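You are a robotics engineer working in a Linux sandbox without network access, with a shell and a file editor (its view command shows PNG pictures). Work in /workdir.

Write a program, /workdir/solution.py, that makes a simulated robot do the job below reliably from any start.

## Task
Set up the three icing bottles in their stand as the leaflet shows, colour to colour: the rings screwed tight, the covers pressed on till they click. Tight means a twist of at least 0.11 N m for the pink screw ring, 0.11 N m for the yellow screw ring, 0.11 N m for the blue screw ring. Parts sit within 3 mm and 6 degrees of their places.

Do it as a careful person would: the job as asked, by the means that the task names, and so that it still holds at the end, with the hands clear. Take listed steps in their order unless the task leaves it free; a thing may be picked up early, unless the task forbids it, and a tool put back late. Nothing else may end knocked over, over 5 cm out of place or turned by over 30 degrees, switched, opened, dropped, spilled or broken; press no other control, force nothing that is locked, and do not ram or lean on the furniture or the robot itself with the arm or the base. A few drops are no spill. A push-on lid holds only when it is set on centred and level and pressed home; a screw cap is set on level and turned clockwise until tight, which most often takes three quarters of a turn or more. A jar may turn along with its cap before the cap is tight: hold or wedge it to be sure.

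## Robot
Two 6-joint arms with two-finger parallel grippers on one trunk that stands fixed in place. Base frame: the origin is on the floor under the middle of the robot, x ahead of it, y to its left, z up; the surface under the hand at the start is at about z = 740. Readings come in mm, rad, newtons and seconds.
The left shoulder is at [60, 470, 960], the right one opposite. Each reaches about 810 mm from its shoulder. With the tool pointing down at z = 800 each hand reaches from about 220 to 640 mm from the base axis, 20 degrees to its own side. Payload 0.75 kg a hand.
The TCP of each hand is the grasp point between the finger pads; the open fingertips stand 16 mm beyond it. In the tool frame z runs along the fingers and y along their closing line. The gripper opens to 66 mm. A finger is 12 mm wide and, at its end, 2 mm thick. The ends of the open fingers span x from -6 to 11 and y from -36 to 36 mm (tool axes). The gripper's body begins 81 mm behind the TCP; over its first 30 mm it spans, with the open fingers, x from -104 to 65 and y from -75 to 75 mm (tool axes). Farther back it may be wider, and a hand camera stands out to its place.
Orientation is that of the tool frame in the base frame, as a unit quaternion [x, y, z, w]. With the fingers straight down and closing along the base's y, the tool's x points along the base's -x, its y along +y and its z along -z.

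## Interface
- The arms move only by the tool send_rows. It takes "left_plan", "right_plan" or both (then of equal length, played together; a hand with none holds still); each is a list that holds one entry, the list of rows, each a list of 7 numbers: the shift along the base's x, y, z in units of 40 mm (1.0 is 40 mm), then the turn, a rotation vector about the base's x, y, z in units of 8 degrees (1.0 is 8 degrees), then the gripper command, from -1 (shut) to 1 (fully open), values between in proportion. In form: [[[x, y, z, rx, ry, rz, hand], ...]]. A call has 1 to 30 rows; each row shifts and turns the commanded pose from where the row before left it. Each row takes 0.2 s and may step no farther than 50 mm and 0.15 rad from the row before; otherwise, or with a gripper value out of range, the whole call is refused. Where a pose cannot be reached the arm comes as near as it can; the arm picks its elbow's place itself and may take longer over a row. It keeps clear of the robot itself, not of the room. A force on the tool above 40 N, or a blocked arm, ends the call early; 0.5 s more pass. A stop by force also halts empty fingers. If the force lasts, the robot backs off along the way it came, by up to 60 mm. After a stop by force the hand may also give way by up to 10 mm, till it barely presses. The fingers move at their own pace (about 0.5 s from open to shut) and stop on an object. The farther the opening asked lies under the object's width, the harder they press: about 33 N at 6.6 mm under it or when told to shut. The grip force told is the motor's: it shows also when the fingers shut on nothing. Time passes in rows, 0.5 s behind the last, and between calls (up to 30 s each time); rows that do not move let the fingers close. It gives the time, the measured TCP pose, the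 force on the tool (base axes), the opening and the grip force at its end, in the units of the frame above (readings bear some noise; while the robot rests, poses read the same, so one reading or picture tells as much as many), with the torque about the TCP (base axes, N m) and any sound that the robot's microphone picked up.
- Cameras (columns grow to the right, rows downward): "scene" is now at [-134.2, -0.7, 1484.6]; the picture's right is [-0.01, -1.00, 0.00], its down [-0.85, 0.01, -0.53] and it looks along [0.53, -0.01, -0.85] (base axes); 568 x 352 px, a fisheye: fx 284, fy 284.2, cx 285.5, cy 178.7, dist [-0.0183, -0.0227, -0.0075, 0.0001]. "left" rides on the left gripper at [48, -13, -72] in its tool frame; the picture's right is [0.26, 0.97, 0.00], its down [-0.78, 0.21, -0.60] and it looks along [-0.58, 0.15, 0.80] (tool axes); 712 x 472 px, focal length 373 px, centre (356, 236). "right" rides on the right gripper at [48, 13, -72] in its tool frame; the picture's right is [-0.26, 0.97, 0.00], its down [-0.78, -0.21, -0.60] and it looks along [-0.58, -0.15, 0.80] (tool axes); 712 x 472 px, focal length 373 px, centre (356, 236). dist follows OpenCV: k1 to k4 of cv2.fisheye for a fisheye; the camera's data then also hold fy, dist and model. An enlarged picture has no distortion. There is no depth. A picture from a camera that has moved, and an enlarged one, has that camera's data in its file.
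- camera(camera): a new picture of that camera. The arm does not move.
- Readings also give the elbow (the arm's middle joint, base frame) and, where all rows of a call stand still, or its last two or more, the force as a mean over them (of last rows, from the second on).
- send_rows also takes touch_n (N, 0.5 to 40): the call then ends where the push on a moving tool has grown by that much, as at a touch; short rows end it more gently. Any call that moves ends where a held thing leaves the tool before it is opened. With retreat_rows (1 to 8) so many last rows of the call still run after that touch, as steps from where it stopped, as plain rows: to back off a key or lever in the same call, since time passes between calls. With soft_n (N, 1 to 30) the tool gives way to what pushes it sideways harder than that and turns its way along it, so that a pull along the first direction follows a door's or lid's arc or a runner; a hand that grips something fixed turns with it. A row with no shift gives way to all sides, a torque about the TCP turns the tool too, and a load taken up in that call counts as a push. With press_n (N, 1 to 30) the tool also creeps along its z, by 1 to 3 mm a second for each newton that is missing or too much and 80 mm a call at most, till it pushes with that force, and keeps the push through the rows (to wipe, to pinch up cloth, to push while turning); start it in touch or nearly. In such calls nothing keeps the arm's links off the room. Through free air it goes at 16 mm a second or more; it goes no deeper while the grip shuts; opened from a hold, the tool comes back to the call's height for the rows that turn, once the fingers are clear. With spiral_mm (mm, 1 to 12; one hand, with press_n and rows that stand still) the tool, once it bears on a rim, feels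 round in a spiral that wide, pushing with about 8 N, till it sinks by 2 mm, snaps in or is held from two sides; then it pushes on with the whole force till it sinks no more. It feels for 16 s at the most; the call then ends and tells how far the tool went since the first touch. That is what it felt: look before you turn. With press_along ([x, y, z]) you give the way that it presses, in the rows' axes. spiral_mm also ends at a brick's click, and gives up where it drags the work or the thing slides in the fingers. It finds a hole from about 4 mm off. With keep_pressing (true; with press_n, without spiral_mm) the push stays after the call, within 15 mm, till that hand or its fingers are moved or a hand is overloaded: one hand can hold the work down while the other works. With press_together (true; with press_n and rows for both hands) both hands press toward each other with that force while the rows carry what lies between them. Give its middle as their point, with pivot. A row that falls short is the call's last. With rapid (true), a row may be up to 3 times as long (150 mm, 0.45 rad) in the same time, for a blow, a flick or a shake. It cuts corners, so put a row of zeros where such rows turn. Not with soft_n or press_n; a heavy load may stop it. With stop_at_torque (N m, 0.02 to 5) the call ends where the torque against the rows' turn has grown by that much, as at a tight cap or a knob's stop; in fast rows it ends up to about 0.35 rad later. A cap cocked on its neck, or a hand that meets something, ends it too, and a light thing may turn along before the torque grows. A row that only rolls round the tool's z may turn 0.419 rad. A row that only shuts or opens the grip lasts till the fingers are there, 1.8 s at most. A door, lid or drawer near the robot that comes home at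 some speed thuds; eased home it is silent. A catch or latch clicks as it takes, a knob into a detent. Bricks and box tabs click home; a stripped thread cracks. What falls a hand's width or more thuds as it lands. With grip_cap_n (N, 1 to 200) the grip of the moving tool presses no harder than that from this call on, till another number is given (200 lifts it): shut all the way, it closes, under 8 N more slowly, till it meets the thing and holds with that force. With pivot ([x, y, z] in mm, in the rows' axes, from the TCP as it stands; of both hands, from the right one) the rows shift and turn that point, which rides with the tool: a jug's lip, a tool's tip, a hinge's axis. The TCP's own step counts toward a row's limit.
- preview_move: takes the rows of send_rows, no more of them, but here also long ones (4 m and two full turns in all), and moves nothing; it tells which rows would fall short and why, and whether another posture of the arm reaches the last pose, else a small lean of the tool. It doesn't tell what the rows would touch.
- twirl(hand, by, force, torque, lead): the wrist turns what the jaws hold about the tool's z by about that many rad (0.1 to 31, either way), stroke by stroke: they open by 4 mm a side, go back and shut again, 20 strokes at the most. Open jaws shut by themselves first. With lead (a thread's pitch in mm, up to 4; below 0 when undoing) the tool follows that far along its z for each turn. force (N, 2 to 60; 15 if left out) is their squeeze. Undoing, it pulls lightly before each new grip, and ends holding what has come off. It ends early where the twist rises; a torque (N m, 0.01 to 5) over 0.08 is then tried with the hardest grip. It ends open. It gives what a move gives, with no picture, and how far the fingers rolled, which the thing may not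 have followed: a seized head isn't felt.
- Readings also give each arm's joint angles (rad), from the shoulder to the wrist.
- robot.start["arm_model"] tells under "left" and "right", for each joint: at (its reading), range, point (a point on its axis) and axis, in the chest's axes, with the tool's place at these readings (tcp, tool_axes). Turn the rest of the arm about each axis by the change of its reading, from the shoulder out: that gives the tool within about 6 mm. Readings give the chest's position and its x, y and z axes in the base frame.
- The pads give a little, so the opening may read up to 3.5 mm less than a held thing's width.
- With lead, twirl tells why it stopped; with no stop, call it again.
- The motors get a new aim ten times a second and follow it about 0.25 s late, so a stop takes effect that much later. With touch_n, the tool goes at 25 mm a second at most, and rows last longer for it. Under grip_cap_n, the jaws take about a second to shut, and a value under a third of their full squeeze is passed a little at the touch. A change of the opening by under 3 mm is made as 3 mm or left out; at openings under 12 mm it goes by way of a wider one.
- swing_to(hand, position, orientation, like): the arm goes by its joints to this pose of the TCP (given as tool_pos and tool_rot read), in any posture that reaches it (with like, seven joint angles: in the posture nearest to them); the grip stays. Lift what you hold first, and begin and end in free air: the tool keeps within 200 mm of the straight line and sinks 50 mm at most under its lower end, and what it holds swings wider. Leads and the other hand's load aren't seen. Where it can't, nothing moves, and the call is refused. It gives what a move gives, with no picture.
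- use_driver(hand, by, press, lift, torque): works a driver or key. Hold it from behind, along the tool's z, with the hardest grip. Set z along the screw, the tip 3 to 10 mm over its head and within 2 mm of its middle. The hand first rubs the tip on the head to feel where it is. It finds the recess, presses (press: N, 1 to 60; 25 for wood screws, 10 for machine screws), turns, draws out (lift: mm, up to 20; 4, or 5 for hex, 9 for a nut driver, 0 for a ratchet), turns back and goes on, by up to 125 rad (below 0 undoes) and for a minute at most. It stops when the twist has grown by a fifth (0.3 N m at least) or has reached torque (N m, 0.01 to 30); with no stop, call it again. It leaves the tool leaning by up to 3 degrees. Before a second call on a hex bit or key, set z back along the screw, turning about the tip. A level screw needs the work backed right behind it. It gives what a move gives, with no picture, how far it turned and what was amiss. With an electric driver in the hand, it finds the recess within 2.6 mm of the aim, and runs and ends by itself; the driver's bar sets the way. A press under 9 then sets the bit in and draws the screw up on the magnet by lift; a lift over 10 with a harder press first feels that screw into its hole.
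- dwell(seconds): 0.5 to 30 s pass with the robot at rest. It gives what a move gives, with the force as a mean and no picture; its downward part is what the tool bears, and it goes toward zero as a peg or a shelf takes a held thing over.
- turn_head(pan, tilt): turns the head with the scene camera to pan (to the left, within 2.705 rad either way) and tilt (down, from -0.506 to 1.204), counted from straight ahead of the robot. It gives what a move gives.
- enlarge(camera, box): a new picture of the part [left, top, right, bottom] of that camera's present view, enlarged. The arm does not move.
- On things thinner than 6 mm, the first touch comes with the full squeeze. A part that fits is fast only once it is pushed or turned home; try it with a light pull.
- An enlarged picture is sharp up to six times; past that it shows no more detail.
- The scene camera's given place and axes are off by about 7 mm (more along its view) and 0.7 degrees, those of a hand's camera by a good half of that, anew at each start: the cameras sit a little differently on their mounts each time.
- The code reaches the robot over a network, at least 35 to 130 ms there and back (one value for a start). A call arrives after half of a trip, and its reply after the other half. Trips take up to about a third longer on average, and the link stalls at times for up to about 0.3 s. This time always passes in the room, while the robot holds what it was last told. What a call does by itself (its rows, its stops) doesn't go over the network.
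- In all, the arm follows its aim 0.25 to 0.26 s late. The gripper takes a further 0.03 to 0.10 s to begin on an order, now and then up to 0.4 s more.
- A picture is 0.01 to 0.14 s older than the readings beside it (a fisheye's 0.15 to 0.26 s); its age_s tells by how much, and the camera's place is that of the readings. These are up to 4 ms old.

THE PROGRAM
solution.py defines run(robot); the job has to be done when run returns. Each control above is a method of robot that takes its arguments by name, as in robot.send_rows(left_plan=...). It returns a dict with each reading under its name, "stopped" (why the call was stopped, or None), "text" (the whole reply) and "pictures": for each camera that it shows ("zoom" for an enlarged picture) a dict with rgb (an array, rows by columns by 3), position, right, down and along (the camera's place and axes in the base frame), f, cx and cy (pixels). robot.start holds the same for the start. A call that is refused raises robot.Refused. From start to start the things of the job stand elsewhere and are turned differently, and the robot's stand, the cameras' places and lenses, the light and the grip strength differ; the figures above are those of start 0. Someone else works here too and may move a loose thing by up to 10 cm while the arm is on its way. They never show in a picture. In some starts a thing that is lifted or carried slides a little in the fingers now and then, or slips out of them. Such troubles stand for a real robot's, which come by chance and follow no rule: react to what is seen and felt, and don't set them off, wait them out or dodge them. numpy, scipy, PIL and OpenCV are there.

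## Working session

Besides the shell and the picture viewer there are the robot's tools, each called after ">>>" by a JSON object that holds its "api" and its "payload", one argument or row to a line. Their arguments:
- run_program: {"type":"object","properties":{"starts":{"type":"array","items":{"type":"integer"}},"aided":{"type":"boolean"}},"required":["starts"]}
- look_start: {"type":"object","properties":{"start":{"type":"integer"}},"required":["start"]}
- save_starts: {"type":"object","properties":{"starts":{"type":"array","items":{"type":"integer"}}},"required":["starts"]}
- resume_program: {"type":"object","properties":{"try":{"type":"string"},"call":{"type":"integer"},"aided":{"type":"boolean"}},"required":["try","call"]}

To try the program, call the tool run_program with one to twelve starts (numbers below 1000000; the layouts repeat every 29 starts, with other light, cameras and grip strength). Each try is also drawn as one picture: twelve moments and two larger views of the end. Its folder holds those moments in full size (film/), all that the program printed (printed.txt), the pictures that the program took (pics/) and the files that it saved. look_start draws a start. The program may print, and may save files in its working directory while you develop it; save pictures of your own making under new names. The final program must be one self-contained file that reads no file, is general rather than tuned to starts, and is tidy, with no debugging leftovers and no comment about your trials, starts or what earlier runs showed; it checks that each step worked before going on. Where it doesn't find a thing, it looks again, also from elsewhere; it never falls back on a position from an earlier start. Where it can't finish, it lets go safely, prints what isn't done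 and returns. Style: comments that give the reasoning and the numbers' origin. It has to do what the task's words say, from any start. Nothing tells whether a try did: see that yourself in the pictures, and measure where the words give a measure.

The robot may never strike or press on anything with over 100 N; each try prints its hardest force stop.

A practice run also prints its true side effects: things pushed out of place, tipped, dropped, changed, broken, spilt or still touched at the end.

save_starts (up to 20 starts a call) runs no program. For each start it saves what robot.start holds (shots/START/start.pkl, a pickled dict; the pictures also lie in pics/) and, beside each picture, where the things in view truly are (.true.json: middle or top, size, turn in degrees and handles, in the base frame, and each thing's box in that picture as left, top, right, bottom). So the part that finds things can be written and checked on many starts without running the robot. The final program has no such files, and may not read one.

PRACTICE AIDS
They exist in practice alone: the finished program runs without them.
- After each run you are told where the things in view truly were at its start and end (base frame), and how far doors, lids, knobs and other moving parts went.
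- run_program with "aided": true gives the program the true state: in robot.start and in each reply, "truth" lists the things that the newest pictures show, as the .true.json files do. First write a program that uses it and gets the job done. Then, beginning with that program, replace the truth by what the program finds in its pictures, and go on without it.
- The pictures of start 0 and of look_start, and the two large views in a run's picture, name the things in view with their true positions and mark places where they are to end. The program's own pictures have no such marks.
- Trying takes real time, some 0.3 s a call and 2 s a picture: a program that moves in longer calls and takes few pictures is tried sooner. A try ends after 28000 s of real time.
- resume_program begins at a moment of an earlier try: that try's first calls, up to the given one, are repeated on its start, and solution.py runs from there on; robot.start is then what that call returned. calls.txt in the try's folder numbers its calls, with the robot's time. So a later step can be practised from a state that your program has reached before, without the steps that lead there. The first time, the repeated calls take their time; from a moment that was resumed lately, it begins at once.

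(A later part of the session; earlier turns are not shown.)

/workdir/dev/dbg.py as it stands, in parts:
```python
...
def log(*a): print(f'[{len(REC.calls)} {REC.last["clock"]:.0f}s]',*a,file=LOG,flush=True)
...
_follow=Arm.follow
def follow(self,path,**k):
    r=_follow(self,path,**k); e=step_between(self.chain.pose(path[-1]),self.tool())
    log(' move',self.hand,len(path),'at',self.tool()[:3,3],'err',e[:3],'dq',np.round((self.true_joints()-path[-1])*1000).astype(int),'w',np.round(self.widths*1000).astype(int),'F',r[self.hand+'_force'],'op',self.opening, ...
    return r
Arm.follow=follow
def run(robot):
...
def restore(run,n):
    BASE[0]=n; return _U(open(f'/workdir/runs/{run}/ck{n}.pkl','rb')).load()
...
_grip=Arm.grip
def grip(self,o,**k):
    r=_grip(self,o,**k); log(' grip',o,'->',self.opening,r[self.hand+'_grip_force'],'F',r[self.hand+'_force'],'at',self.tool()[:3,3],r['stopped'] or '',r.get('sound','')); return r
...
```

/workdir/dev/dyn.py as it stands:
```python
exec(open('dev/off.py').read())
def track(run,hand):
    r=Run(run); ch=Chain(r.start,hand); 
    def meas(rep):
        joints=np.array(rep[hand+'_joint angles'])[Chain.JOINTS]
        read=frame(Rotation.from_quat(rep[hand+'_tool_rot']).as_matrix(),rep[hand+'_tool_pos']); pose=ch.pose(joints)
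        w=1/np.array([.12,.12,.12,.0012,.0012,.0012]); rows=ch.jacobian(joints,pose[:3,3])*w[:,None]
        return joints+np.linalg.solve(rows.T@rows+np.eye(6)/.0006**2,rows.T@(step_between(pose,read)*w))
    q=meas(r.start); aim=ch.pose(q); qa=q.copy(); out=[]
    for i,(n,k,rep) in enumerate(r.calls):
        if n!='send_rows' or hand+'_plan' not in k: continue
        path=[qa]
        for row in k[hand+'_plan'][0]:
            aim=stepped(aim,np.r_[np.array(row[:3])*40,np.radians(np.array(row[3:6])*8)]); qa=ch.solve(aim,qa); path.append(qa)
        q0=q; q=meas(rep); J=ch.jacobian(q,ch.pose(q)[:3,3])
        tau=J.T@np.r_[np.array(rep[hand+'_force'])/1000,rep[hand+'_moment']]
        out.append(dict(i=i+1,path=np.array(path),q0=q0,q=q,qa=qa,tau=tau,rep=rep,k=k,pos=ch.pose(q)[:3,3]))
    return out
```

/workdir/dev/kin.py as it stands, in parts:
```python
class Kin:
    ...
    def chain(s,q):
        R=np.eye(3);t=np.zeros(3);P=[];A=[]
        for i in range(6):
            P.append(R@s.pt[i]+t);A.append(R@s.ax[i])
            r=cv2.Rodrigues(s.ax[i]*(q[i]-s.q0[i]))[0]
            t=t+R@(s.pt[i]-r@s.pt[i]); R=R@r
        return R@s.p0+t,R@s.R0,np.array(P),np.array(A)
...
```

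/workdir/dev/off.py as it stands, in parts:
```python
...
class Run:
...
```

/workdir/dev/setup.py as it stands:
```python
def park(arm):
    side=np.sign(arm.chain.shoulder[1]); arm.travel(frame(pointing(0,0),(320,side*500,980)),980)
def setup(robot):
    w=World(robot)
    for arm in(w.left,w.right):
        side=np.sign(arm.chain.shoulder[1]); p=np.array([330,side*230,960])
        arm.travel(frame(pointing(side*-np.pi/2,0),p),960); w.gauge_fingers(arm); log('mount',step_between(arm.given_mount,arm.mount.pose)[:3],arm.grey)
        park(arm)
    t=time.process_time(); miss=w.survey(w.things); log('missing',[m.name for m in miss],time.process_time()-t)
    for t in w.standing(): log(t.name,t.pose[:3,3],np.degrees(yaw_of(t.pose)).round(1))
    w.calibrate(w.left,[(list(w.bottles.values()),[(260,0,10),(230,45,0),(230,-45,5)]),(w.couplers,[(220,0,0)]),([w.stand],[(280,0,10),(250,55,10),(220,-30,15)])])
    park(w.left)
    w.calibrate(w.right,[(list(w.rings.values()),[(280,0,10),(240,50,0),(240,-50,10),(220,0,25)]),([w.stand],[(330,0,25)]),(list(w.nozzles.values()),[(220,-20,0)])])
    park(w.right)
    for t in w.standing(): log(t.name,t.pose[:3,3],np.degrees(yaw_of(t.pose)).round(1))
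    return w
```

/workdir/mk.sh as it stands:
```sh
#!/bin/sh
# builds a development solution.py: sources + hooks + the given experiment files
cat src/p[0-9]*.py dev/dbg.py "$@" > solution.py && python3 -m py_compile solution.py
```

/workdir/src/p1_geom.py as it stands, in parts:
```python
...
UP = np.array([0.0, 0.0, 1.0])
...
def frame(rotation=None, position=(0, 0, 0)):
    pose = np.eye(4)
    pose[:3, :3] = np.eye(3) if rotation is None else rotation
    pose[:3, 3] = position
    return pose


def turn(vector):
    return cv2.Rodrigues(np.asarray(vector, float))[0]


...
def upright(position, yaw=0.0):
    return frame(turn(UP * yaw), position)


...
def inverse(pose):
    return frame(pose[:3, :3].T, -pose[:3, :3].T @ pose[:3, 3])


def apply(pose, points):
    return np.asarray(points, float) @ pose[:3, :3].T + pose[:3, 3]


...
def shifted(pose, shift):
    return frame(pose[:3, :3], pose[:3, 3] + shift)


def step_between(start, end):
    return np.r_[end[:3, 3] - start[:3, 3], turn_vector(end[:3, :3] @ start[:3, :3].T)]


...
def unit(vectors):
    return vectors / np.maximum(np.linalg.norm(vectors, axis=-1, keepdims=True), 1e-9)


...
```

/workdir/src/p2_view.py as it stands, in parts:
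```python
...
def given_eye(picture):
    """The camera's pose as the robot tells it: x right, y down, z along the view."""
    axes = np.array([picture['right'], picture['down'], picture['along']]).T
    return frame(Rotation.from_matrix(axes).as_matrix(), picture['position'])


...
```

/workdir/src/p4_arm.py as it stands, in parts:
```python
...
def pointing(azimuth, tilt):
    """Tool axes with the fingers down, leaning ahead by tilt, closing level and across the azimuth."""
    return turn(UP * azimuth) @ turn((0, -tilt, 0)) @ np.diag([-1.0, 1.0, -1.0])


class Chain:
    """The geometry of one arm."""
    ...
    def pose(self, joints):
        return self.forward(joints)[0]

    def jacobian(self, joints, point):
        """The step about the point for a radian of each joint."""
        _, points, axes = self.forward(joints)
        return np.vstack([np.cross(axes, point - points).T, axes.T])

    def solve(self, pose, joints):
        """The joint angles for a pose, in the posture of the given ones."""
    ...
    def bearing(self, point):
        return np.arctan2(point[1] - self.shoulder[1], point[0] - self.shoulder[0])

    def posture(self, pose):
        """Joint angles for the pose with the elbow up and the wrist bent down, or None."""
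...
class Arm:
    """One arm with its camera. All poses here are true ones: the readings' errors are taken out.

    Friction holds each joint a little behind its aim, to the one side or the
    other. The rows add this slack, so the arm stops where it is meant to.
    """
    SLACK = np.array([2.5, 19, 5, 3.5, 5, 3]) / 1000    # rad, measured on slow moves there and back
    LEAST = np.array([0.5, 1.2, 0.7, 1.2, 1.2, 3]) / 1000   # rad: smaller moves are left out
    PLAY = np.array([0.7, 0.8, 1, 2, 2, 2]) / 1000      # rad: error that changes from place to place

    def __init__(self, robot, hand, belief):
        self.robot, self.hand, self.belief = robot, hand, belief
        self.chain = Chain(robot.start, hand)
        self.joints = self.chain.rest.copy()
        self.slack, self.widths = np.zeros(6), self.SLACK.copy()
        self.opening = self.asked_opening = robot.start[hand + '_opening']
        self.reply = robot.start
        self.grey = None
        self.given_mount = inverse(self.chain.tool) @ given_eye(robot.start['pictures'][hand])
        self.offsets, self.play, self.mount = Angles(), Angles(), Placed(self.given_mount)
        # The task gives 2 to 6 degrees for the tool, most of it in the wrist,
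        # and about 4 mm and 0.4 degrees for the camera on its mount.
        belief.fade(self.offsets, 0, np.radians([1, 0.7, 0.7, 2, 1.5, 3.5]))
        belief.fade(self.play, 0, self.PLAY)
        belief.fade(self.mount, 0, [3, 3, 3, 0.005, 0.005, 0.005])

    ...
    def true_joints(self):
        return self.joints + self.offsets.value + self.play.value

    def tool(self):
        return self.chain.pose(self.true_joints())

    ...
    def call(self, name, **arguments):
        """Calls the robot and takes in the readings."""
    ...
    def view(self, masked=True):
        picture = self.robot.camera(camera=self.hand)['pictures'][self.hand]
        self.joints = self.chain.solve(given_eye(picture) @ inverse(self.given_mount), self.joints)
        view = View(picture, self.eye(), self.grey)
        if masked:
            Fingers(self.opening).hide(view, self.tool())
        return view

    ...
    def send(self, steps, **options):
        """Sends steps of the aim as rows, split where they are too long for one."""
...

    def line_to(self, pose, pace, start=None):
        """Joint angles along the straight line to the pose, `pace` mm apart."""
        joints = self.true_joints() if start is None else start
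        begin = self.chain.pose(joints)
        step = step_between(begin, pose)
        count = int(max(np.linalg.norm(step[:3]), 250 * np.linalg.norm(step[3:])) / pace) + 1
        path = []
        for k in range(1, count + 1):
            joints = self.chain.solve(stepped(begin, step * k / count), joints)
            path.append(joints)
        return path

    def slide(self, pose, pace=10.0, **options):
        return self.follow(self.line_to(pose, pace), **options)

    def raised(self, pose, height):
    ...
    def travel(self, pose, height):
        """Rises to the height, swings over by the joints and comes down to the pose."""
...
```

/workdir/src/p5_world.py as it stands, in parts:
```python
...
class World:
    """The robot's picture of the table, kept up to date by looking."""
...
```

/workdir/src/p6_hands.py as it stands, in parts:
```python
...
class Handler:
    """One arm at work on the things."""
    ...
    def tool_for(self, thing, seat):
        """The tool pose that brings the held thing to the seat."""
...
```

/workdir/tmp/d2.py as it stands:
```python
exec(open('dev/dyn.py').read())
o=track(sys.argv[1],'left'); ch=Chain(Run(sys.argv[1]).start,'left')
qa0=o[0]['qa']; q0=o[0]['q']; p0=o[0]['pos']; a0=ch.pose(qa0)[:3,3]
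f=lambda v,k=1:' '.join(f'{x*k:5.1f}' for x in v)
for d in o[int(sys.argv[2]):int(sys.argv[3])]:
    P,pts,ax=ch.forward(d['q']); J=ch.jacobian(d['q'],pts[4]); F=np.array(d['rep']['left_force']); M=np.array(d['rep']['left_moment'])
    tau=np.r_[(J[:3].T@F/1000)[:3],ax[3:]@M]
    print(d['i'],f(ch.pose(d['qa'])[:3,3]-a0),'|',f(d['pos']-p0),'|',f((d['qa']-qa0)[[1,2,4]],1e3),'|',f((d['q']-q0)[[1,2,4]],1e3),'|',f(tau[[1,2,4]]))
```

```bash
cd /workdir && python3 tmp/d2.py 012_start0 62 96 | cut -c1-104; sed -i 's/\[\[1,2,4\]\]/[JJ]/g; s/^f=lambda/JJ=eval(sys.argv[4]) if len(sys.argv)>4 else [1,2,4]\nf=lambda/' tmp/d2.py;  python3 tmp/d2.py 012_start0 96 124 [0,3,5] | cut -c1-84; python3 tmp/d2.py 012_start0 124 140 | cut -c1-84; grep -h ' move' runs/010_start5/log.txt | tail -1
```

```text
63   1.5   0.0 -14.0 |  -1.6  -0.5 -17.9 |  17.4  14.9 -32.2 |  14.3  34.0 -42.9 |  -0.6   0.1   0.0
64   2.0   0.0 -14.0 |  -2.0  -0.5 -19.6 |  19.4  11.1 -30.4 |  17.8  33.4 -42.3 |  -0.3   0.7   0.0
65   2.5   0.0 -14.0 |  -0.6  -0.9 -19.1 |  21.5   7.2 -28.6 |  20.1  27.4 -42.3 |  -0.5   0.8  -0.2
66   3.0   0.0 -14.0 |  -0.4  -0.9 -19.1 |  23.5   3.4 -26.8 |  20.6  26.3 -42.1 |  -1.4   0.3  -0.1
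67   3.5   0.0 -14.0 |  -0.1  -0.4 -18.6 |  25.6  -0.5 -25.0 |  20.6  24.5 -40.0 |  -0.7   0.8  -0.1
68   4.0   0.0 -14.0 |   0.6  -0.7 -19.3 |  27.7  -4.4 -23.1 |  24.9  19.0 -38.7 |  -0.5   0.8  -0.2
69   4.5   0.0 -14.0 |   0.8  -0.7 -19.2 |  29.8  -8.3 -21.3 |  24.9  18.7 -39.1 |  -0.7   0.7  -0.1
70   5.0   0.0 -14.0 |   1.4  -1.0 -19.9 |  31.9 -12.3 -19.4 |  29.1  13.2 -37.1 |  -0.3   1.0  -0.2
71   5.5   0.0 -14.0 |   2.5  -1.4 -20.1 |  34.0 -16.3 -17.5 |  36.8  -0.5 -29.3 |  -0.9   0.6  -0.2
72   6.0   0.0 -14.0 |   2.7  -0.8 -20.0 |  36.1 -20.3 -15.7 |  36.7  -0.6 -28.3 |  -0.2   0.9  -0.2
73   6.5   0.0 -14.0 |   2.9  -0.8 -19.9 |  38.2 -24.3 -13.8 |  36.9  -1.4 -28.2 |  -0.8   0.6  -0.1
74   7.0   0.0 -14.0 |   3.0  -0.9 -19.9 |  40.4 -28.3 -11.9 |  37.1  -1.7 -28.5 |  -0.2   1.0  -0.1
75   7.5   0.0 -14.0 |   4.3  -1.3 -19.8 |  42.5 -32.4  -9.9 |  42.4 -12.2 -24.2 |  -1.0   0.6  -0.2
76   8.0   0.0 -14.0 |   4.6  -0.8 -19.6 |  44.7 -36.5  -8.0 |  42.8 -13.4 -22.7 |  -0.6   0.7  -0.2
77   7.5   0.0 -14.0 |   4.7  -0.8 -19.6 |  42.5 -32.4  -9.9 |  42.9 -13.6 -22.9 |  -0.6   0.2  -0.1
78   7.0   0.0 -14.0 |   4.7  -0.8 -19.7 |  40.4 -28.3 -11.9 |  43.4 -14.2 -22.7 |  -0.9   0.2  -0.1
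79   6.5   0.0 -14.0 |   4.7  -0.8 -19.7 |  38.2 -24.3 -13.8 |  43.4 -14.2 -22.7 |  -0.5  -0.4   0.0
80   6.0   0.0 -14.0 |   4.7  -0.8 -19.8 |  36.1 -20.3 -15.7 |  43.6 -14.2 -22.6 |  -0.4  -0.3   0.0
81   5.5   0.0 -14.0 |   4.1  -0.2 -21.5 |  34.0 -16.3 -17.5 |  43.9  -9.2 -24.9 |   0.3  -0.2   0.2
82   5.0   0.0 -14.0 |   3.9  -0.1 -21.8 |  31.9 -12.3 -19.4 |  44.2  -8.8 -24.7 |   0.0  -0.3   0.1
83   4.5   0.0 -14.0 |   2.6   0.4 -23.3 |  29.8  -8.3 -21.3 |  44.2  -3.4 -24.5 |  -0.5  -0.7   0.2
84   4.0   0.0 -14.0 |   1.9   0.7 -25.0 |  27.7  -4.4 -23.1 |  43.9   2.9 -28.7 |   0.2  -0.6   0.1
85   3.5   0.0 -14.0 |   1.5   0.4 -25.4 |  25.6  -0.5 -25.0 |  44.2   3.8 -29.1 |   0.2  -0.5   0.1
86   3.0   0.0 -14.0 |   1.3   0.4 -25.5 |  23.5   3.4 -26.8 |  43.8   5.0 -29.7 |   0.5  -0.3   0.2
87   2.5   0.0 -14.0 |   0.6   0.2 -26.6 |  21.5   7.2 -28.6 |  44.0   8.3 -31.5 |   0.3  -0.5   0.2
88   2.0   0.0 -14.0 |  -0.3   0.6 -28.7 |  19.4  11.1 -30.4 |  43.9  15.7 -36.3 |   0.2  -0.7   0.2
89   1.5   0.0 -14.0 |  -1.5   0.7 -30.4 |  17.4  14.9 -32.2 |  43.8  21.9 -38.8 |   0.2  -0.8   0.2
90   1.0   0.0 -14.0 |  -2.3   1.1 -31.8 |  15.3  18.7 -34.0 |  43.4  27.5 -41.7 |   1.2  -0.4   0.1
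91   0.5   0.0 -14.0 |  -2.5   1.2 -31.8 |  13.3  22.5 -35.8 |  42.4  29.3 -42.5 |   0.2  -0.7   0.2
92  -0.0   0.0 -14.0 |  -3.3   1.7 -33.7 |  11.3  26.3 -37.6 |  42.9  34.9 -45.3 |   0.6  -0.6   0.2
93  -0.5   0.0 -14.0 |  -3.4   1.7 -33.6 |   9.3  30.0 -39.3 |  42.7  35.0 -45.1 |   0.9  -0.3   0.1
94  -1.0   0.0 -14.0 |  -4.4   1.3 -34.7 |   7.3  33.8 -41.1 |  41.9  40.4 -48.4 |   0.9  -0.5   0.1
95  -1.5   0.0 -14.0 |  -4.7   1.4 -34.9 |   5.3  37.5 -42.8 |  41.8  41.4 -48.4 |   0.8  -0.6   0.1
96  -2.0   0.0 -14.0 |  -5.5   1.6 -35.7 |   3.3  41.2 -44.5 |  41.4  45.0 -49.2 |   1.1  -0.5   0.1
97  -2.0   0.5 -14.0 |  -6.1   1.8 -37.3 |   1.0   0.2  -0.5 |   3.1  -0.5   0.3 |  
98  -2.0   1.0 -14.0 |  -6.2   1.9 -37.3 |   0.3   0.2  -1.3 |   3.0  -0.5   0.3 |  
99  -2.0   1.5 -14.0 |  -6.3   1.9 -37.2 |  -0.5   0.2  -2.1 |   3.1  -0.5   0.3 |  
100  -2.0   2.0 -14.0 |  -6.8   2.2 -37.6 |  -1.3   0.2  -2.9 |   2.9  -0.4   0.3 | 
101  -2.0   2.5 -14.0 |  -6.8   2.3 -37.5 |  -2.1   0.2  -3.8 |   2.9  -0.4   0.3 | 
102  -2.0   3.0 -14.0 |  -6.8   2.4 -37.4 |  -2.9   0.1  -4.6 |   2.5   0.0   0.2 | 
103  -2.0   3.5 -14.0 |  -6.9   2.6 -37.1 |  -3.7   0.1  -5.4 |   2.4  -0.0   0.2 | 
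104  -2.0   4.0 -14.0 |  -7.1   3.4 -37.8 |  -4.5   0.1  -6.2 |   1.3  -0.3   0.3 | 
105  -2.0   4.5 -14.0 |  -7.1   4.3 -38.6 |  -5.3   0.1  -7.0 |  -0.1  -0.4  -0.3 | 
106  -2.0   5.0 -14.0 |  -7.4   4.6 -39.4 |  -6.1   0.0  -7.9 |  -0.1  -0.6  -0.4 | 
107  -2.0   5.5 -14.0 |  -7.4   5.5 -38.8 |  -6.9   0.0  -8.7 |  -1.9  -0.2  -2.3 | 
108  -2.0   6.0 -14.0 |  -7.5   5.7 -38.6 |  -7.7   0.0  -9.5 |  -2.0  -0.2  -2.4 | 
109  -2.0   6.5 -14.0 |  -7.2   6.5 -38.2 |  -8.4  -0.0 -10.3 |  -3.5  -0.5  -4.2 | 
110  -2.0   7.0 -14.0 |  -7.3   6.6 -38.2 |  -9.2  -0.0 -11.1 |  -3.6  -0.6  -4.3 | 
111  -2.0   6.5 -14.0 |  -7.3   6.6 -38.1 |  -8.4  -0.0 -10.3 |  -3.6  -0.6  -4.3 | 
112  -2.0   6.0 -14.0 |  -7.3   6.7 -37.9 |  -7.7   0.0  -9.5 |  -3.8  -0.5  -3.9 | 
113  -2.0   5.5 -14.0 |  -7.2   6.8 -37.6 |  -6.9   0.0  -8.7 |  -3.9  -0.5  -3.9 | 
114  -2.0   5.0 -14.0 |  -7.1   6.7 -37.3 |  -6.1   0.0  -7.9 |  -3.8  -0.6  -3.9 | 
115  -2.0   4.5 -14.0 |  -7.0   6.7 -37.1 |  -5.3   0.1  -7.0 |  -4.1  -0.4  -4.0 | 
116  -2.0   4.0 -14.0 |  -6.5   6.0 -35.8 |  -4.5   0.1  -6.2 |  -3.4  -0.3  -3.8 | 
117  -2.0   3.5 -14.0 |  -6.5   5.6 -35.4 |  -3.7   0.1  -5.4 |  -2.8  -0.1  -3.7 | 
118  -2.0   3.0 -14.0 |  -7.0   5.1 -34.9 |  -2.9   0.1  -4.6 |  -1.6  -0.1  -3.9 | 
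119  -2.0   2.5 -14.0 |  -7.0   5.0 -34.6 |  -2.1   0.2  -3.8 |  -1.4   0.0  -3.8 | 
120  -2.0   2.0 -14.0 |  -6.1   4.1 -32.6 |  -1.3   0.2  -2.9 |  -0.6  -0.4  -2.0 | 
121  -2.0   1.5 -14.0 |  -5.8   3.8 -32.2 |  -0.5   0.2  -2.1 |  -0.5  -0.4  -2.0 | 
122  -2.0   1.0 -14.0 |  -5.7   2.8 -30.6 |   0.3   0.2  -1.3 |   0.9   0.1  -0.1 | 
123  -2.0   0.5 -14.0 |  -5.8   2.3 -30.2 |   1.0   0.2  -0.5 |   1.9  -0.2   0.1 | 
124  -2.0  -0.0 -14.0 |  -5.8   2.0 -30.0 |   1.8   0.3   0.3 |   2.3  -0.1   0.2 | 
125  -2.0   0.0 -18.0 |  -5.0   0.9 -30.1 |   7.0  47.9 -54.9 |  23.1  59.5 -62.5 | 
126  -2.0   0.0 -22.0 |  -4.3   0.5 -31.5 |  10.9  54.3 -65.2 |  23.7  62.8 -71.4 | 
127  -2.0   0.0 -26.0 |  -3.7   0.1 -32.9 |  14.9  60.4 -75.3 |  23.4  68.3 -82.5 | 
128  -2.0   0.0 -30.0 |  -3.5  -0.0 -34.5 |  19.1  66.3 -85.3 |  24.4  71.8 -88.8 | 
129  -2.0   0.0 -34.0 |  -3.0  -0.5 -36.6 |  23.4  71.9 -95.2 |  24.8  78.3 -101.5 |
130  -2.0   0.0 -38.0 |  -2.9  -0.5 -38.4 |  27.8  77.2 -105.0 |  25.1  83.9 -109.9 
131  -2.0   0.0 -42.0 |  -3.4  -0.1 -42.5 |  32.5  82.2 -114.7 |  28.0  92.6 -120.3 
132  -2.0   0.0 -46.0 |  -3.5  -0.1 -47.8 |  37.2  87.0 -124.2 |  34.2  99.1 -132.9 
133  -2.0   0.0 -46.0 |  -3.9   0.0 -49.6 |  37.2  87.0 -124.2 |  37.7  99.1 -133.0 
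134  -2.0   0.0 -46.0 |  -3.9   0.1 -50.2 |  37.2  87.0 -124.2 |  38.8  98.8 -133.0 
135  -2.0   0.0 -46.0 |  -4.0   0.1 -50.5 |  37.2  87.0 -124.2 |  39.2  99.0 -132.9 
[97 142s]  move left 3 at [384.52 169.65 887.  ] err [-0.58  1.01 -1.  ] dq [ 1  0  4 -5 -1  7] w [ 2 20  4  4  3  2] F [0.7, 1.0, 2.6] op 66.0   
```

```bash
cd /workdir && cat > tmp/d3.py <<'E'
exec(open('dev/dyn.py').read())
o=track('011_start0','left'); ch=Chain(Run('011_start0').start,'left')
f=lambda v,k=1,w=5:' '.join(f'{x*k:{w}.1f}' for x in v)
for i,d in enumerate(o):
    if any(abs(e['rep']['left_force'][2])>5 for e in o[max(i-1,0):i+2]):
        F=np.array(d['rep']['left_force']); M=np.array(d['rep']['left_moment']); J=ch.jacobian(d['q'],d['pos'])
        print(d['i'],'lag',f(d['qa']-d['q'],1e3),'| F',f(F),'M',M,'| Jz',f(J[2,[1,2,4]]),'z',f(d['pos'][2:]))
E
python3 tmp/d3.py
```

```text
74 lag   2.5  26.3 -24.4 -17.6   6.5   9.8 | F   0.0  -0.7   4.0 M [0.16 0.21 0.05] | Jz -557.1 -293.1  -2.7 z 839.2
75 lag   4.1  29.8 -34.6 -14.1  17.1  11.1 | F   1.9  -0.4   5.9 M [ 0.06  0.3  -0.01] | Jz -555.6 -288.0  -2.7 z 815.9
76 lag   2.7  41.8 -44.0 -10.0  21.7  11.2 | F  -8.6   5.2   8.2 M [0.14 0.02 0.  ] | Jz -555.7 -288.1  -2.8 z 815.8
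77 lag   6.3  55.4 -39.2 -10.1  -5.0  11.4 | F -11.9   7.1  18.3 M [ 0.45  0.46 -0.02] | Jz -556.5 -288.1  -2.4 z 815.6
79 lag   6.2  55.4 -39.1 -10.1  -4.9  11.4 | F -11.7   7.1  19.9 M [ 0.48  0.41 -0.05] | Jz -556.5 -288.1  -2.4 z 815.7
80 lag   6.0  32.7 -40.9 -12.5  19.9  11.2 | F   1.5   0.2   1.6 M [ 0.09  0.15 -0.01] | Jz -557.5 -285.9  -2.4 z 802.6
112 lag   2.0  24.7 -29.1  -9.1  13.9   7.7 | F  -0.6   0.9   2.9 M [0.04 0.15 0.02] | Jz -589.3 -322.2 -36.4 z 820.4
113 lag   1.1  33.1 -33.8  -9.2   6.2   8.2 | F  -4.5   4.3   5.5 M [ 0.28  0.29 -0.01] | Jz -590.0 -322.9 -37.2 z 820.2
114 lag   2.3  49.0 -28.2  -8.6  -0.9   1.2 | F  -7.5   3.8  21.2 M [0.44 0.42 0.12] | Jz -591.1 -324.1 -38.7 z 819.8
116 lag   1.8  49.4 -29.3  -7.0   0.7   1.3 | F  -6.7   4.0  21.8 M [0.36 0.4  0.06] | Jz -591.2 -324.2 -38.9 z 819.8
117 lag   2.0  25.0 -31.0  -7.0  16.4   7.8 | F   0.6  -1.7   1.3 M [0.13 0.06 0.  ] | Jz -590.1 -319.6 -36.8 z 805.4
142 lag  -2.1  20.2 -26.6  -3.0  10.5   1.7 | F   1.8  -2.5   3.1 M [0.21 0.08 0.09] | Jz -631.9 -353.7 -55.3 z 838.6
143 lag  -0.3  54.7 -21.2   3.8   1.4   7.1 | F  -5.0   5.1  18.7 M [0.39 0.35 0.04] | Jz -634.0 -357.3 -58.8 z 838.4
144 lag   3.2 101.4 -35.9  21.6  24.3  -0.7 | F -11.5  13.7  27.1 M [0.24 0.01 0.06] | Jz -637.9 -361.3 -63.0 z 837.3
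145 lag   9.4 123.2 -41.8  29.2  35.1   2.6 | F  -9.8  15.3  32.5 M [ 0.13 -0.14 -0.15] | Jz -636.6 -355.0 -58.3 z 818.7
147 lag   8.3 121.8 -41.4  29.2  35.0   2.5 | F  -9.4  14.1  31.3 M [ 0.17 -0.15 -0.1 ] | Jz -636.5 -354.7 -58.1 z 817.9
148 lag   5.3  89.1 -38.8  20.6  32.6  -6.7 | F  -6.1  10.8  23.0 M [-0.45  0.04 -0.18] | Jz -631.6 -346.1 -52.3 z 797.5
149 lag   1.7 -17.0 -50.1  -1.7  27.6  -5.0 | F   0.6   0.0  -2.8 M [-0.08 -0.08 -0.07] | Jz -618.1 -335.4 -41.8 z 806.8
178 lag   4.1  16.4  -3.1 -19.1 -11.4   8.6 | F   0.0   0.0   3.3 M [0.16 0.12 0.  ] | Jz -556.3 -304.5 -14.0 z 859.4
179 lag   7.1  22.4   5.4 -19.3 -18.7   8.9 | F   2.4   0.5  15.4 M [0.19 0.27 0.01] | Jz -557.6 -305.8 -15.4 z 859.1
180 lag   7.7  47.5  -5.1 -19.5  -7.0   9.6 | F  -4.7   4.2  18.2 M [ 0.05  0.   -0.02] | Jz -558.1 -308.6 -19.2 z 859.2
182 lag   7.7  47.5  -5.1 -19.5  -7.0   9.6 | F  -5.8   4.3  17.4 M [-0.01  0.01 -0.03] | Jz -558.1 -308.6 -19.2 z 859.2
183 lag   7.4  18.9 -12.6 -19.3  -3.1   9.6 | F   2.1  -1.0   2.6 M [ 0.1   0.11 -0.05] | Jz -553.6 -299.2 -12.8 z 841.0
195 lag   3.6  26.4 -13.4 -34.2  -3.3  32.0 | F   1.3   0.6   1.1 M [ 0.03  0.11 -0.01] | Jz -434.1 -241.5 -41.3 z 778.8
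197 lag   4.3  27.2 -14.5 -34.1  -2.7  32.2 | F   1.5  -0.5   6.7 M [-0.06  0.16 -0.02] | Jz -433.9 -241.5 -41.4 z 778.9
198 lag   5.8 -10.2 -14.8 -33.8  -8.1  30.2 | F  -0.9   0.0  -3.6 M [-0.04 -0.14  0.05] | Jz -438.4 -268.4 -44.3 z 820.0
212 lag   6.4  10.7   2.5 -22.6 -13.7  14.6 | F   1.5  -1.6   2.8 M [ 0.05  0.1  -0.02] | Jz -589.5 -331.7 -39.0 z 863.0
213 lag   6.9  14.0  -1.1 -19.4  -5.4  15.6 | F   3.2  -1.7  10.3 M [ 0.17  0.24 -0.03] | Jz -591.3 -333.4 -41.8 z 858.3
214 lag   7.9  22.0  -0.2 -20.5  -6.8  15.4 | F   2.4  -0.6  14.3 M [0.19 0.18 0.01] | Jz -591.6 -333.9 -42.5 z 858.1
215 lag   9.7  39.1  -2.1 -22.1  -5.7  16.1 | F   1.4  -0.1  18.2 M [ 0.27  0.19 -0.05] | Jz -592.1 -335.0 -44.0 z 858.0
217 lag   9.9  39.2  -2.6 -22.3  -4.3  17.7 | F   1.5   0.5  18.2 M [ 0.22  0.18 -0.06] | Jz -592.3 -335.2 -44.2 z 857.9
218 lag   5.2  38.6  -3.6 -26.9  -3.4  17.5 | F  -4.6   3.1  10.3 M [ 0.13 -0.09  0.02] | Jz -592.1 -334.9 -44.0 z 857.3
219 lag   5.1 -29.5 -17.3 -24.6  -1.1  16.0 | F   0.5  -0.1  -3.6 M [-0.11 -0.1   0.01] | Jz -587.3 -330.7 -38.3 z 863.0
```

```bash
cd /workdir && cat >> dev/dbg.py <<'E'
def show(arm,tag=''):
    r=arm.reply; h=arm.hand; t=[l for l in r['text'].split('\n') if not l.startswith(('left','right','clock','chest','head','truth'))]
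    log(tag,'at',arm.tool()[:3,3],'F',r[h+'_force'],'M',r[h+'_moment'],'op',arm.opening,r['stopped'] or '',t or '')
E
cat > dev/e9.py <<'E'
def main(robot):
    w=restore('011_start0',73); arm=w.left; b=w.bottles['pink']; h=Handler(w,arm)
    seat=w.stand.pose@upright((-80,0,14)); tool=h.tool_for(b,seat)
    def go(s,n,rows=1,**k):
        for i in range(n): arm.send([np.r_[np.array(s,float)/rows,0,0,0]]*rows,**k); show(arm,str(s)+str(k or ''))
    arm.slide(shifted(tool,UP*5),2); log(tool[:3,3])
    go((0,0,-1.5),12,2); arm.call('dwell',seconds=4); show(arm,'dwell'); go((0,0,3),10,2)
    arm.slack=-arm.widths*np.array([0,1,1,0,-1,0])
    arm.slide(shifted(tool,UP*18),2);arm.slide(shifted(tool,UP*8),2)
    go((0,0,-20),1,20,touch_n=4); go((0,0,0),2); arm.grip(44); show(arm,'opened'); arm.grip(0)
    arm.slide(shifted(arm.tool(),UP*22),2);arm.slide(shifted(arm.tool(),-UP*16),2)
    go((0,0,0),1,15,press_n=4,press_along=[0,0,-1]); go((0,0,0),2);  go((0,0,0),1,15,press_n=15,press_along=[0,0,-1]); go((0,0,0),2); arm.grip(44); show(arm,'opened')
E
./mk.sh dev/e9.py
```

```text
(no output)
```

>>> {"api": "resume_program", "payload": {
  "try": "011_start0",
  "call": 73
}}

```text
start 0: the program ran to its end; ended at 171 s after 40 calls; force stops 0; side effects: none; picture: runs/013_start0/film.png
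truly, at the start (base frame, mm): bottle stand middle [525.0, 107.0, 760.0], turned -98.0 degrees; pink icing bottle middle [605.0, 407.0, 795.0], turned -96.0 degrees; white coupler middle [497.0, 488.0, 759.0], turned -96.0 degrees; silver nozzle middle [473.0, -243.0, 771.0], turned -90.0 degrees; yellow icing bottle middle [598.0, 338.0, 795.0], turned -96.0 degrees; white coupler middle [490.0, 419.0, 759.0], turned -96.0 degrees; gold nozzle middle [473.0, -103.0, 771.0], turned -90.0 degrees; blue icing bottle middle [611.0, 477.0, 795.0], turned -96.0 degrees; white coupler middle [483.0, 349.0, 759.0], turned -96.0 degrees; black nozzle middle [473.0, -173.0, 771.0], turned -90.0 degrees; pink screw ring middle [548.0, -103.0, 767.0], turned 90.0 degrees; pink nozzle cover middle [623.0, -173.0, 772.0], turned 90.0 degrees; yellow screw ring middle [548.0, -173.0, 767.0], turned 90.0 degrees; yellow nozzle cover middle [623.0, -243.0, 772.0], turned 90.0 degrees; blue screw ring middle [548.0, -243.0, 767.0], turned 90.0 degrees; blue nozzle cover middle [623.0, -103.0, 772.0], turned 90.0 degrees
truly, at the end (base frame, mm): bottle stand middle [523.0, 108.0, 760.0], turned -98.0 degrees; pink icing bottle middle [534.0, 187.0, 795.0], turned -98.0 degrees; silver nozzle middle [473.0, -243.0, 771.0], turned -90.0 degrees; yellow icing bottle middle [598.0, 338.0, 795.0], turned -96.0 degrees; pink screw ring middle [548.0, -103.0, 767.0], turned 90.0 degrees; pink nozzle cover middle [623.0, -173.0, 772.0], turned 90.0 degrees; yellow screw ring middle [548.0, -173.0, 767.0], turned 90.0 degrees; yellow nozzle cover middle [623.0, -243.0, 772.0], turned 90.0 degrees; blue screw ring middle [548.0, -243.0, 767.0], turned 90.0 degrees; blue nozzle cover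 middle [623.0, -103.0, 772.0], turned 90.0 degrees; bottle board middle [550.0, 413.0, 747.0], turned -96.0 degrees; candle leaflet middle [837.0, 357.0, 873.0], turned -90.0 degrees; nozzle board middle [548.0, -173.0, 747.0], turned -90.0 degrees; teal t-shirt middle [629.0, -505.0, 775.0], its own corners (two of the hem, then the upper outer ends) [[710.0, -510.0, 742.0], [634.0, -528.0, 741.0], [613.0, -407.0, 741.0], [690.0, -578.0, 743.0]], the middle of its top edge [537.0, -453.0, 742.0], 17% lying open; icing leaflet middle [799.0, -127.0, 873.0], turned -86.0 degrees
```

```bash
cd /workdir && cat runs/013_start0/log.txt | sed 's/  */ /g' | cut -c1-260
```

```text
[1 114s] move left 14 at [539.92 185.04 837.35] err [ 1.53 -0.67 17.06] dq [ -1 -29 -3 1 15 -2] w [ 2 24 3 3 8 3] F [-8.6, 4.4, 23.2] op 35.2 
[1 114s] [538.4 185.71 815.28]
[2 114s] (0, 0, -1.5) at [541.16 184.88 837.71] F [-4.5, 2.8, 24.7] M [0.27, 0.47, 0.05] op 35.2 
[3 116s] (0, 0, -1.5) at [541.16 184.92 837.59] F [-7.2, 3.6, 23.6] M [0.27, 0.44, 0.05] op 35.2 
[4 117s] (0, 0, -1.5) at [541.56 184.89 837.59] F [-6.7, 3.8, 24.7] M [0.28, 0.48, 0.02] op 35.2 
[5 118s] (0, 0, -1.5) at [542.32 184.93 837.65] F [-8.2, 5.6, 24.9] M [0.3, 0.49, 0.03] op 35.2 
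[6 119s] (0, 0, -1.5) at [541.86 185.94 820.87] F [-1.7, 0.2, 10.4] M [0.09, -0.11, -0.02] op 35.2 
[7 120s] (0, 0, -1.5) at [541.75 185.9 820.17] F [1.3, -1.4, 12.5] M [0.12, -0.03, -0.03] op 35.2 
[8 121s] (0, 0, -1.5) at [541.63 185.91 819.75] F [-0.9, -0.2, 10.4] M [0.14, -0.04, 0.01] op 35.2 
[9 122s] (0, 0, -1.5) at [541.61 185.74 819.37] F [-4.3, 1.8, 11.9] M [0.16, -0.02, 0.05] op 35.2 
[10 123s] (0, 0, -1.5) at [541.62 185.66 818.81] F [-2.4, 1.2, 15.7] M [0.21, 0.04, 0.0] op 35.2 
[11 124s] (0, 0, -1.5) at [541.51 185.64 818.35] F [-4.9, 1.9, 13.7] M [0.2, 0.05, 0.01] op 35.2 
[12 125s] (0, 0, -1.5) at [540.65 185.28 815.23] F [-1.9, 0.2, 14.7] M [0.1, 0.0, -0.01] op 35.2 
[13 126s] (0, 0, -1.5) at [540.64 185.2 815.02] F [-3.4, 1.6, 18.8] M [0.17, 0.12, 0.0] op 35.2 
[14 131s] dwell at [540.61 185.16 814.86] F [-3.0, 1.1, 18.6] M [0.18, 0.15, 0.0] op 35.2 
[15 132s] (0, 0, 3) at [540.61 185.16 814.95] F [-4.3, 2.0, 16.0] M [0.07, -0.05, 0.0] op 35.2 
[16 133s] (0, 0, 3) at [540.55 185.15 814.94] F [-5.6, 3.1, 12.9] M [-0.03, -0.21, 0.0] op 35.2 
[17 134s] (0, 0, 3) at [540.37 185.2 815.14] F [-4.3, 1.9, 7.3] M [-0.17, -0.31, -0.02] op 35.2 
[18 135s] (0, 0, 3) at [540.2 185.2 815.27] F [-2.8, 0.5, 2.7] M [-0.14, -0.34, -0.04] op 35.2 
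[19 136s] (0, 0, 3) at [539.98 185.32 815.09] F [-2.1, 1.3, 0.5] M [-0.23, -0.39, -0.01] op 35.2 
[20 137s] (0, 0, 3) at [539.88 185.42 815.13] F [2.1, -1.6, 0.2] M [-0.22, -0.4, -0.01] op 35.2 
[21 138s] (0, 0, 3) at [538.21 186.85 815.45] F [-2.8, -0.2, -1.4] M [-0.2, -0.39, 0.06] op 35.2 
[22 139s] (0, 0, 3) at [537.46 187.02 815.5 ] F [-1.2, -0.2, -3.2] M [-0.24, -0.43, 0.11] op 35.2 
[23 140s] (0, 0, 3) at [536.47 187.65 815.92] F [-1.8, 0.2, -2.3] M [-0.22, -0.37, 0.12] op 35.2 
[24 141s] (0, 0, 3) at [535.28 188.19 817.27] F [-5.8, 2.0, -5.2] M [-0.17, -0.31, 0.15] op 35.2 
[25 144s] move left 9 at [535.93 187.56 825.5 ] err [-2.47 1.85 -7.79] dq [ 0 17 -5 -1 12 2] w [ 2 24 3 3 8 3] F [-4.9, 2.2, -4.9] op 35.2 
[26 145s] move left 3 at [540.33 186.08 824.57] err [1.93 0.37 1.28] dq [ -1 4 -12 -3 7 -13] w [ 2 24 5 3 8 3] F [3.8, -1.2, -0.3] op 35.2 
[27 149s] (0, 0, -20){'touch_n': 4} at [540.46 185.97 815.9 ] F [4.3, -4.0, -0.2] M [0.11, 0.12, 0.01] op 35.2 stopped in row 18 (left hand): the force on the tool changed by as much as was asked; the commanded pose now lies on the row's line, as far along as 
[28 150s] (0, 0, 0) at [540.46 185.97 815.9 ] F [-0.2, 0.7, -1.7] M [0.02, -0.06, -0.02] op 35.2 
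[29 151s] (0, 0, 0) at [540.46 185.97 815.9 ] F [-0.9, -0.8, -0.5] M [0.02, -0.06, -0.02] op 35.2 
[30 152s] grip 44 -> 44.2 0.0 F [-0.6, 0.1, 0.1] at [540.48 185.93 815.99] 
[30 152s] opened at [540.48 185.93 815.99] F [-0.6, 0.1, 0.1] M [0.02, -0.05, 0.01] op 44.2 
[31 153s] grip 0 -> 35.2 33.2 F [-0.8, 0.8, 0.1] at [540.29 186.41 816.22] 
[32 156s] move left 12 at [538.47 186.77 826.33] err [ -1.82 0.36 -11.89] dq [ 0 27 -11 3 7 7] w [ 2 24 3 3 7 3] F [1.1, -0.8, -5.8] op 35.2 
[33 159s] move left 9 at [538.77 186.74 816.08] err [ 0.3 -0.04 5.74] dq [ 0 -8 -4 -2 11 -4] w [ 2 25 3 3 8 3] F [-2.6, 0.7, 11.6] op 35.2 
[34 163s] (0, 0, 0){'press_n': 4, 'press_along': [0, 0, -1]} at [538.67 186.78 816.29] F [1.4, -0.5, 6.1] M [-0.08, 0.03, 0.05] op 35.2 
[35 163s] (0, 0, 0) at [538.57 186.84 816.28] F [1.5, -1.3, 6.3] M [-0.09, -0.01, 0.02] op 35.2 
[36 164s] (0, 0, 0) at [538.56 186.85 816.2 ] F [2.0, -0.7, 7.0] M [-0.07, 0.04, 0.02] op 35.2 
[37 168s] (0, 0, 0){'press_n': 15, 'press_along': [0, 0, -1]} at [538.95 186.54 815.86] F [-5.3, 2.9, 15.4] M [-0.05, 0.14, 0.15] op 35.2 
[38 169s] (0, 0, 0) at [538.95 186.54 815.86] F [-4.1, 2.4, 15.0] M [-0.07, 0.14, 0.14] op 35.2 
[39 170s] (0, 0, 0) at [538.96 186.56 815.86] F [-3.3, 1.8, 15.8] M [-0.06, 0.15, 0.14] op 35.2 
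[40 171s] grip 44 -> 44.2 0.0 F [1.5, -0.3, 1.1] at [537.14 187.45 804.62] 
[40 171s] opened at [537.14 187.45 804.62] F [1.5, -0.3, 1.1] M [0.09, 0.13, 0.03] op 44.2 
```

```bash
cd /workdir && grep -h 'stopped in row' runs/013_start0/log.txt | cut -c150-700; cat > tmp/d4.py <<'E'
exec(open('dev/dyn.py').read())
for run in ('011_start0','010_start5'):
  r=Run(run); hand='left'; ch=Chain(r.start,hand)
  gm=inverse(ch.tool)@given_eye(r.start['pictures'][hand]); print('gm',gm[:3,3], r.start['pictures'][hand]['position'], r.start['pictures'][hand]['right'], r.start['arm_model'][hand]['tcp'],r.start['left_tool_pos'],r.start['arm_model'][hand]['tool_axes'])
  D=[];E=[]
  for (n0,k0,a),(n,k,b) in zip(r.calls,r.calls[1:]):
    if n=='camera' and hand in b['pictures'] and n0=='send_rows':
        read=frame(Rotation.from_quat(a[hand+'_tool_rot']).as_matrix(),a[hand+'_tool_pos']); m=inverse(read)@given_eye(b['pictures'][hand]); D.append(step_between(gm,m)*[1,1,1,1e3,1e3,1e3])
        E.append(step_between(read,ch.pose(np.array(a[hand+'_joint angles'])[Chain.JOINTS]))*[1,1,1,1e3,1e3,1e3])
  print(np.median(D,0),np.std(D,0)); print('chain',np.mean(E,0),np.std(E,0))
E
python3 tmp/d4.py
```

```text
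ce on the tool changed by as much as was asked; the commanded pose now lies on the row's line, as far along as the tool got ["stopped in row 18 (left hand): the force on the tool changed by as much as was asked; the commanded pose now lies on the row's line, as far along as the tool got"]
gm [ 48.59 -11.74 -72.85] [ 299.3   56.9 1085.1] [-0.26  0.97  0.02] [347.2, 69.6, 52.0] [347.3, 69.7, 1012.0] [[-1.0, 0.0012, 0.0083], [0.0013, 0.9999, 0.0126], [-0.0083, 0.0126, -0.9999]]
[-0.04 -0.49  0.25  0.28  0.4   0.34] [0.27 0.25 0.33 0.95 1.16 0.87]
chain [ 0.17 -0.15 -0.02  0.12 -0.06 -0.05] [0.27 0.32 0.42 1.05 1.05 1.08]
gm [ 47.88 -12.85 -72.51] [ 293.4   83.2 1069.8] [-0.25  0.97  0.01] [340.6, 96.9, 37.0] [340.8, 97.0, 997.2] [[-1.0, 0.0008, 0.0095], [0.0009, 0.9999, 0.0123], [-0.0095, 0.0123, -0.9999]]
[ 0.19  0.26  0.13 -0.21  0.4   0.33] [0.14 0.27 0.25 1.47 0.9  0.8 ]
chain [-0.16 -0.02 -0.16  0.11  0.15 -0.91] [0.29 0.29 0.35 1.14 1.06 1.14]
```

```bash
cd /workdir && cat > dev/ed.py <<'E'
def sub(f,a,b,n=1):
    f=f if '/' in f else __import__('glob').glob(f'src/{f}*.py')[0]
    s=open(f).read(); assert s.count(a)>=1,(f,a); assert n!=1 or s.count(a)==1,('many',f,a); open(f,'w').write(s.replace(a,b))
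def between(f,a,b,new):
    """replace from a up to (not including) b; b=None: to the end"""
    f=f if '/' in f else __import__('glob').glob(f'src/{f}*.py')[0]
    s=open(f).read(); i=s.index(a); j=len(s) if b is None else s.index(b,i+1); open(f,'w').write(s[:i]+new+s[j:])
E
python3 - <<'E'
exec(open('dev/ed.py').read())
sub('p4','''    SLACK = np.array([2.5, 19, 5, 3.5, 5, 3]) / 1000    # rad, measured on slow moves there and back
    LEAST = np.array([0.5, 1.2, 0.7, 1.2, 1.2, 3]) / 1000   # rad: smaller moves are left out
''','''    SLACK = np.array([3, 21, 6, 3.5, 3.7, 3.5]) / 1000  # rad, measured on slow moves there and back
    HANGING = SLACK * (0, 1, 1, 0, -1, 0)               # the slack when the aim lies where the tool is
    LEAST = np.array([0.3, 1.2, 0.7, 1.2, 0.7, 3]) / 1000   # rad: smaller moves are left out
''')
sub('p4',"self.slack, self.widths = np.zeros(6), self.SLACK.copy()","self.slack = self.HANGING")
sub('p4',"        self.joints = self.chain.solve(given_eye(picture) @ inverse(self.given_mount), self.joints)\n","")
between('p4','    def follow(','    def line_to','''    def shift_aim(self, aims, **options):
        """Moves the aim through these joint angles; it stands at the first."""
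        poses = [self.chain.pose(joints) for joints in aims]
        return self.send([step_between(*pair) for pair in zip(poses, poses[1:])], **options)

    def follow(self, path, touch=None):
        """Goes through a list of true joint angles, one row each, and tells whether a touch stopped it."""
        start, errors = self.joints, self.offsets.value + self.play.value
        here, slack, ways, aims = start, self.slack, np.zeros(6), []
        for joints in path:
            moves = np.abs(joints - errors - here) > self.LEAST
            ways = np.where(moves, np.sign(joints - errors - here), ways)
            slack = np.where(moves, ways * np.maximum(self.SLACK, ways * slack), slack)
            if not aims:    # a jerk would throw the joints anywhere in their slack, so it is taken up gently
                aims = [here + self.slack + (slack - self.slack) * share for share in (0, 0.45, 0.8, 1)]
            here = np.where(moves, joints - errors, here)
            aims.append(here + slack)
        aims[-1:] = [aims[-2] + (aims[-1] - aims[-2]) * share for share in (0.5, 0.8, 0.95, 1)]
        eased = np.clip(slack / 2, -self.SLACK / 3, self.SLACK / 3)     # at the edge of its slack a joint creeps
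        aims += [aims[-1], aims[-1], aims[-1] - eased]
        if touch:
            self.shift_aim(aims[:4])
            reply = self.shift_aim(aims[3:], touch_n=touch)
        else:
            reply = self.shift_aim(aims)
        if reply['stopped']:
            self.slack = self.HANGING
            return True
        # A joint that has moved stands about at the edge of its slack; one that
        # has not has taken up the whole change of its aim.
        left = slack + here - self.joints
        sure = np.clip((self.joints - start) * ways / 0.004, 0, 0.35) + 0.3 * min(np.abs(here - start).max() / 0.3, 2)
        self.slack = left + sure * (ways != 0) * (ways * self.SLACK - left) - eased
        return False

''')
sub('p4','''    def slide(self, pose, pace=10.0, **options):
        return self.follow(self.line_to(pose, pace), **options)
''','''    def slide(self, pose, pace=10.0, touch=None):
        return self.follow(self.line_to(pose, pace), touch)
''')
sub('p4','''    def grip(self''','''    def take_aim(self, point, target, within=0.3):
        """Sets the point (tool frame) where the shoulder alone would lower it onto the target.

        Joints start with a jump of about a millimetre. On its arc the shoulder's jumps do no harm,
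        so only the base and the wrist have to be got right. Gives the joint angles at the target.
        """
        for tries in range(10):
            joints = goal = self.true_joints()
            for _ in range(2):
                place = apply(self.chain.pose(goal), point)
                rows = self.chain.jacobian(goal, place)[:3] * (1, 1, 0, 0, 1, 0)
                goal = goal + np.linalg.pinv(rows) @ (target - place)
            correction = (goal - joints) * (1, 0, 0, 0, 1, 0)
            if np.linalg.norm(rows @ correction) < within * (1 + tries / 6):
                break
            self.follow([joints + correction * (np.linalg.norm(rows * correction, axis=0) > 0.6 * within)])
        return self.true_joints() + (goal - joints) * (0, 1, 0, 0, 0, 0)

    def grip(self''')
f='dev/dbg.py'
between(f,'def follow(','Arm.follow=','''def follow(self,path,touch=None):
    r0=_follow(self,path,touch); r=self.reply; e=step_between(self.chain.pose(path[-1]),self.tool())
    log(' move',self.hand[0],len(path),'at',self.tool()[:3,3].round(1),'err',e[:3].round(1),'dq',np.round((self.true_joints()-path[-1])*1000).astype(int),'F',r[self.hand+'_force'],'op',self.opening,'touch' if touch else '',(r['stopped'] or '')[:60],r.get('sound',''))
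    return r0
''')
E
cat > dev/e9.py <<'E'
def main(robot):
    w=World(robot); rng=np.random.default_rng(1); out=[]
    for arm,side in ((w.left,1),(w.right,-1)):
      for i in range(7):
        p=np.array([rng.uniform(440,560),rng.uniform(150,400),920]) if side>0 else np.array([rng.uniform(320,360),rng.uniform(-140,20),900])
        pose=frame(pointing(arm.chain.bearing(p)+rng.uniform(-.4,.4),rng.uniform(0,.2)),p)
        if arm.chain.posture(pose) is None: continue
        pt=np.array([3,0,35.]); tg=apply(pose,pt)-UP*9
        arm.travel(shifted(pose,UP*10+unit(pose[:3,0]*(1,1,0))*28),940); arm.slide(shifted(pose,UP*10)); arm.slide(pose,4); e0=step_between(pose,arm.tool())[:3]
        n=len(REC.calls); g=arm.take_aim(pt,tg); n=len(REC.calls)-n
        arm.follow(list(np.linspace(arm.true_joints(),g,6)[1:]),4); e=apply(arm.tool(),pt)-tg
        b=arm.chain.bearing(p); e=turn(-UP*b)@e; J=turn(-UP*b)@arm.chain.jacobian(g,tg)[:3,1]; lat=e-J*e[2]/J[2]
        p1=shifted(arm.tool(),-UP*10); arm.slide(p1,2,4); e2=turn(-UP*b)@(apply(arm.tool(),pt)-apply(p1,pt))
        out.append(np.r_[turn(-UP*b)@e0,n,lat[:2],e[2],e2]); log('RESULT',out[-1])
      park(arm)
    out=np.array(out); print(np.sqrt((out**2).mean(0)),'\n',np.abs(out).max(0))
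E
./mk.sh dev/setup.py dev/e9.py
```

```text
(no output)
```

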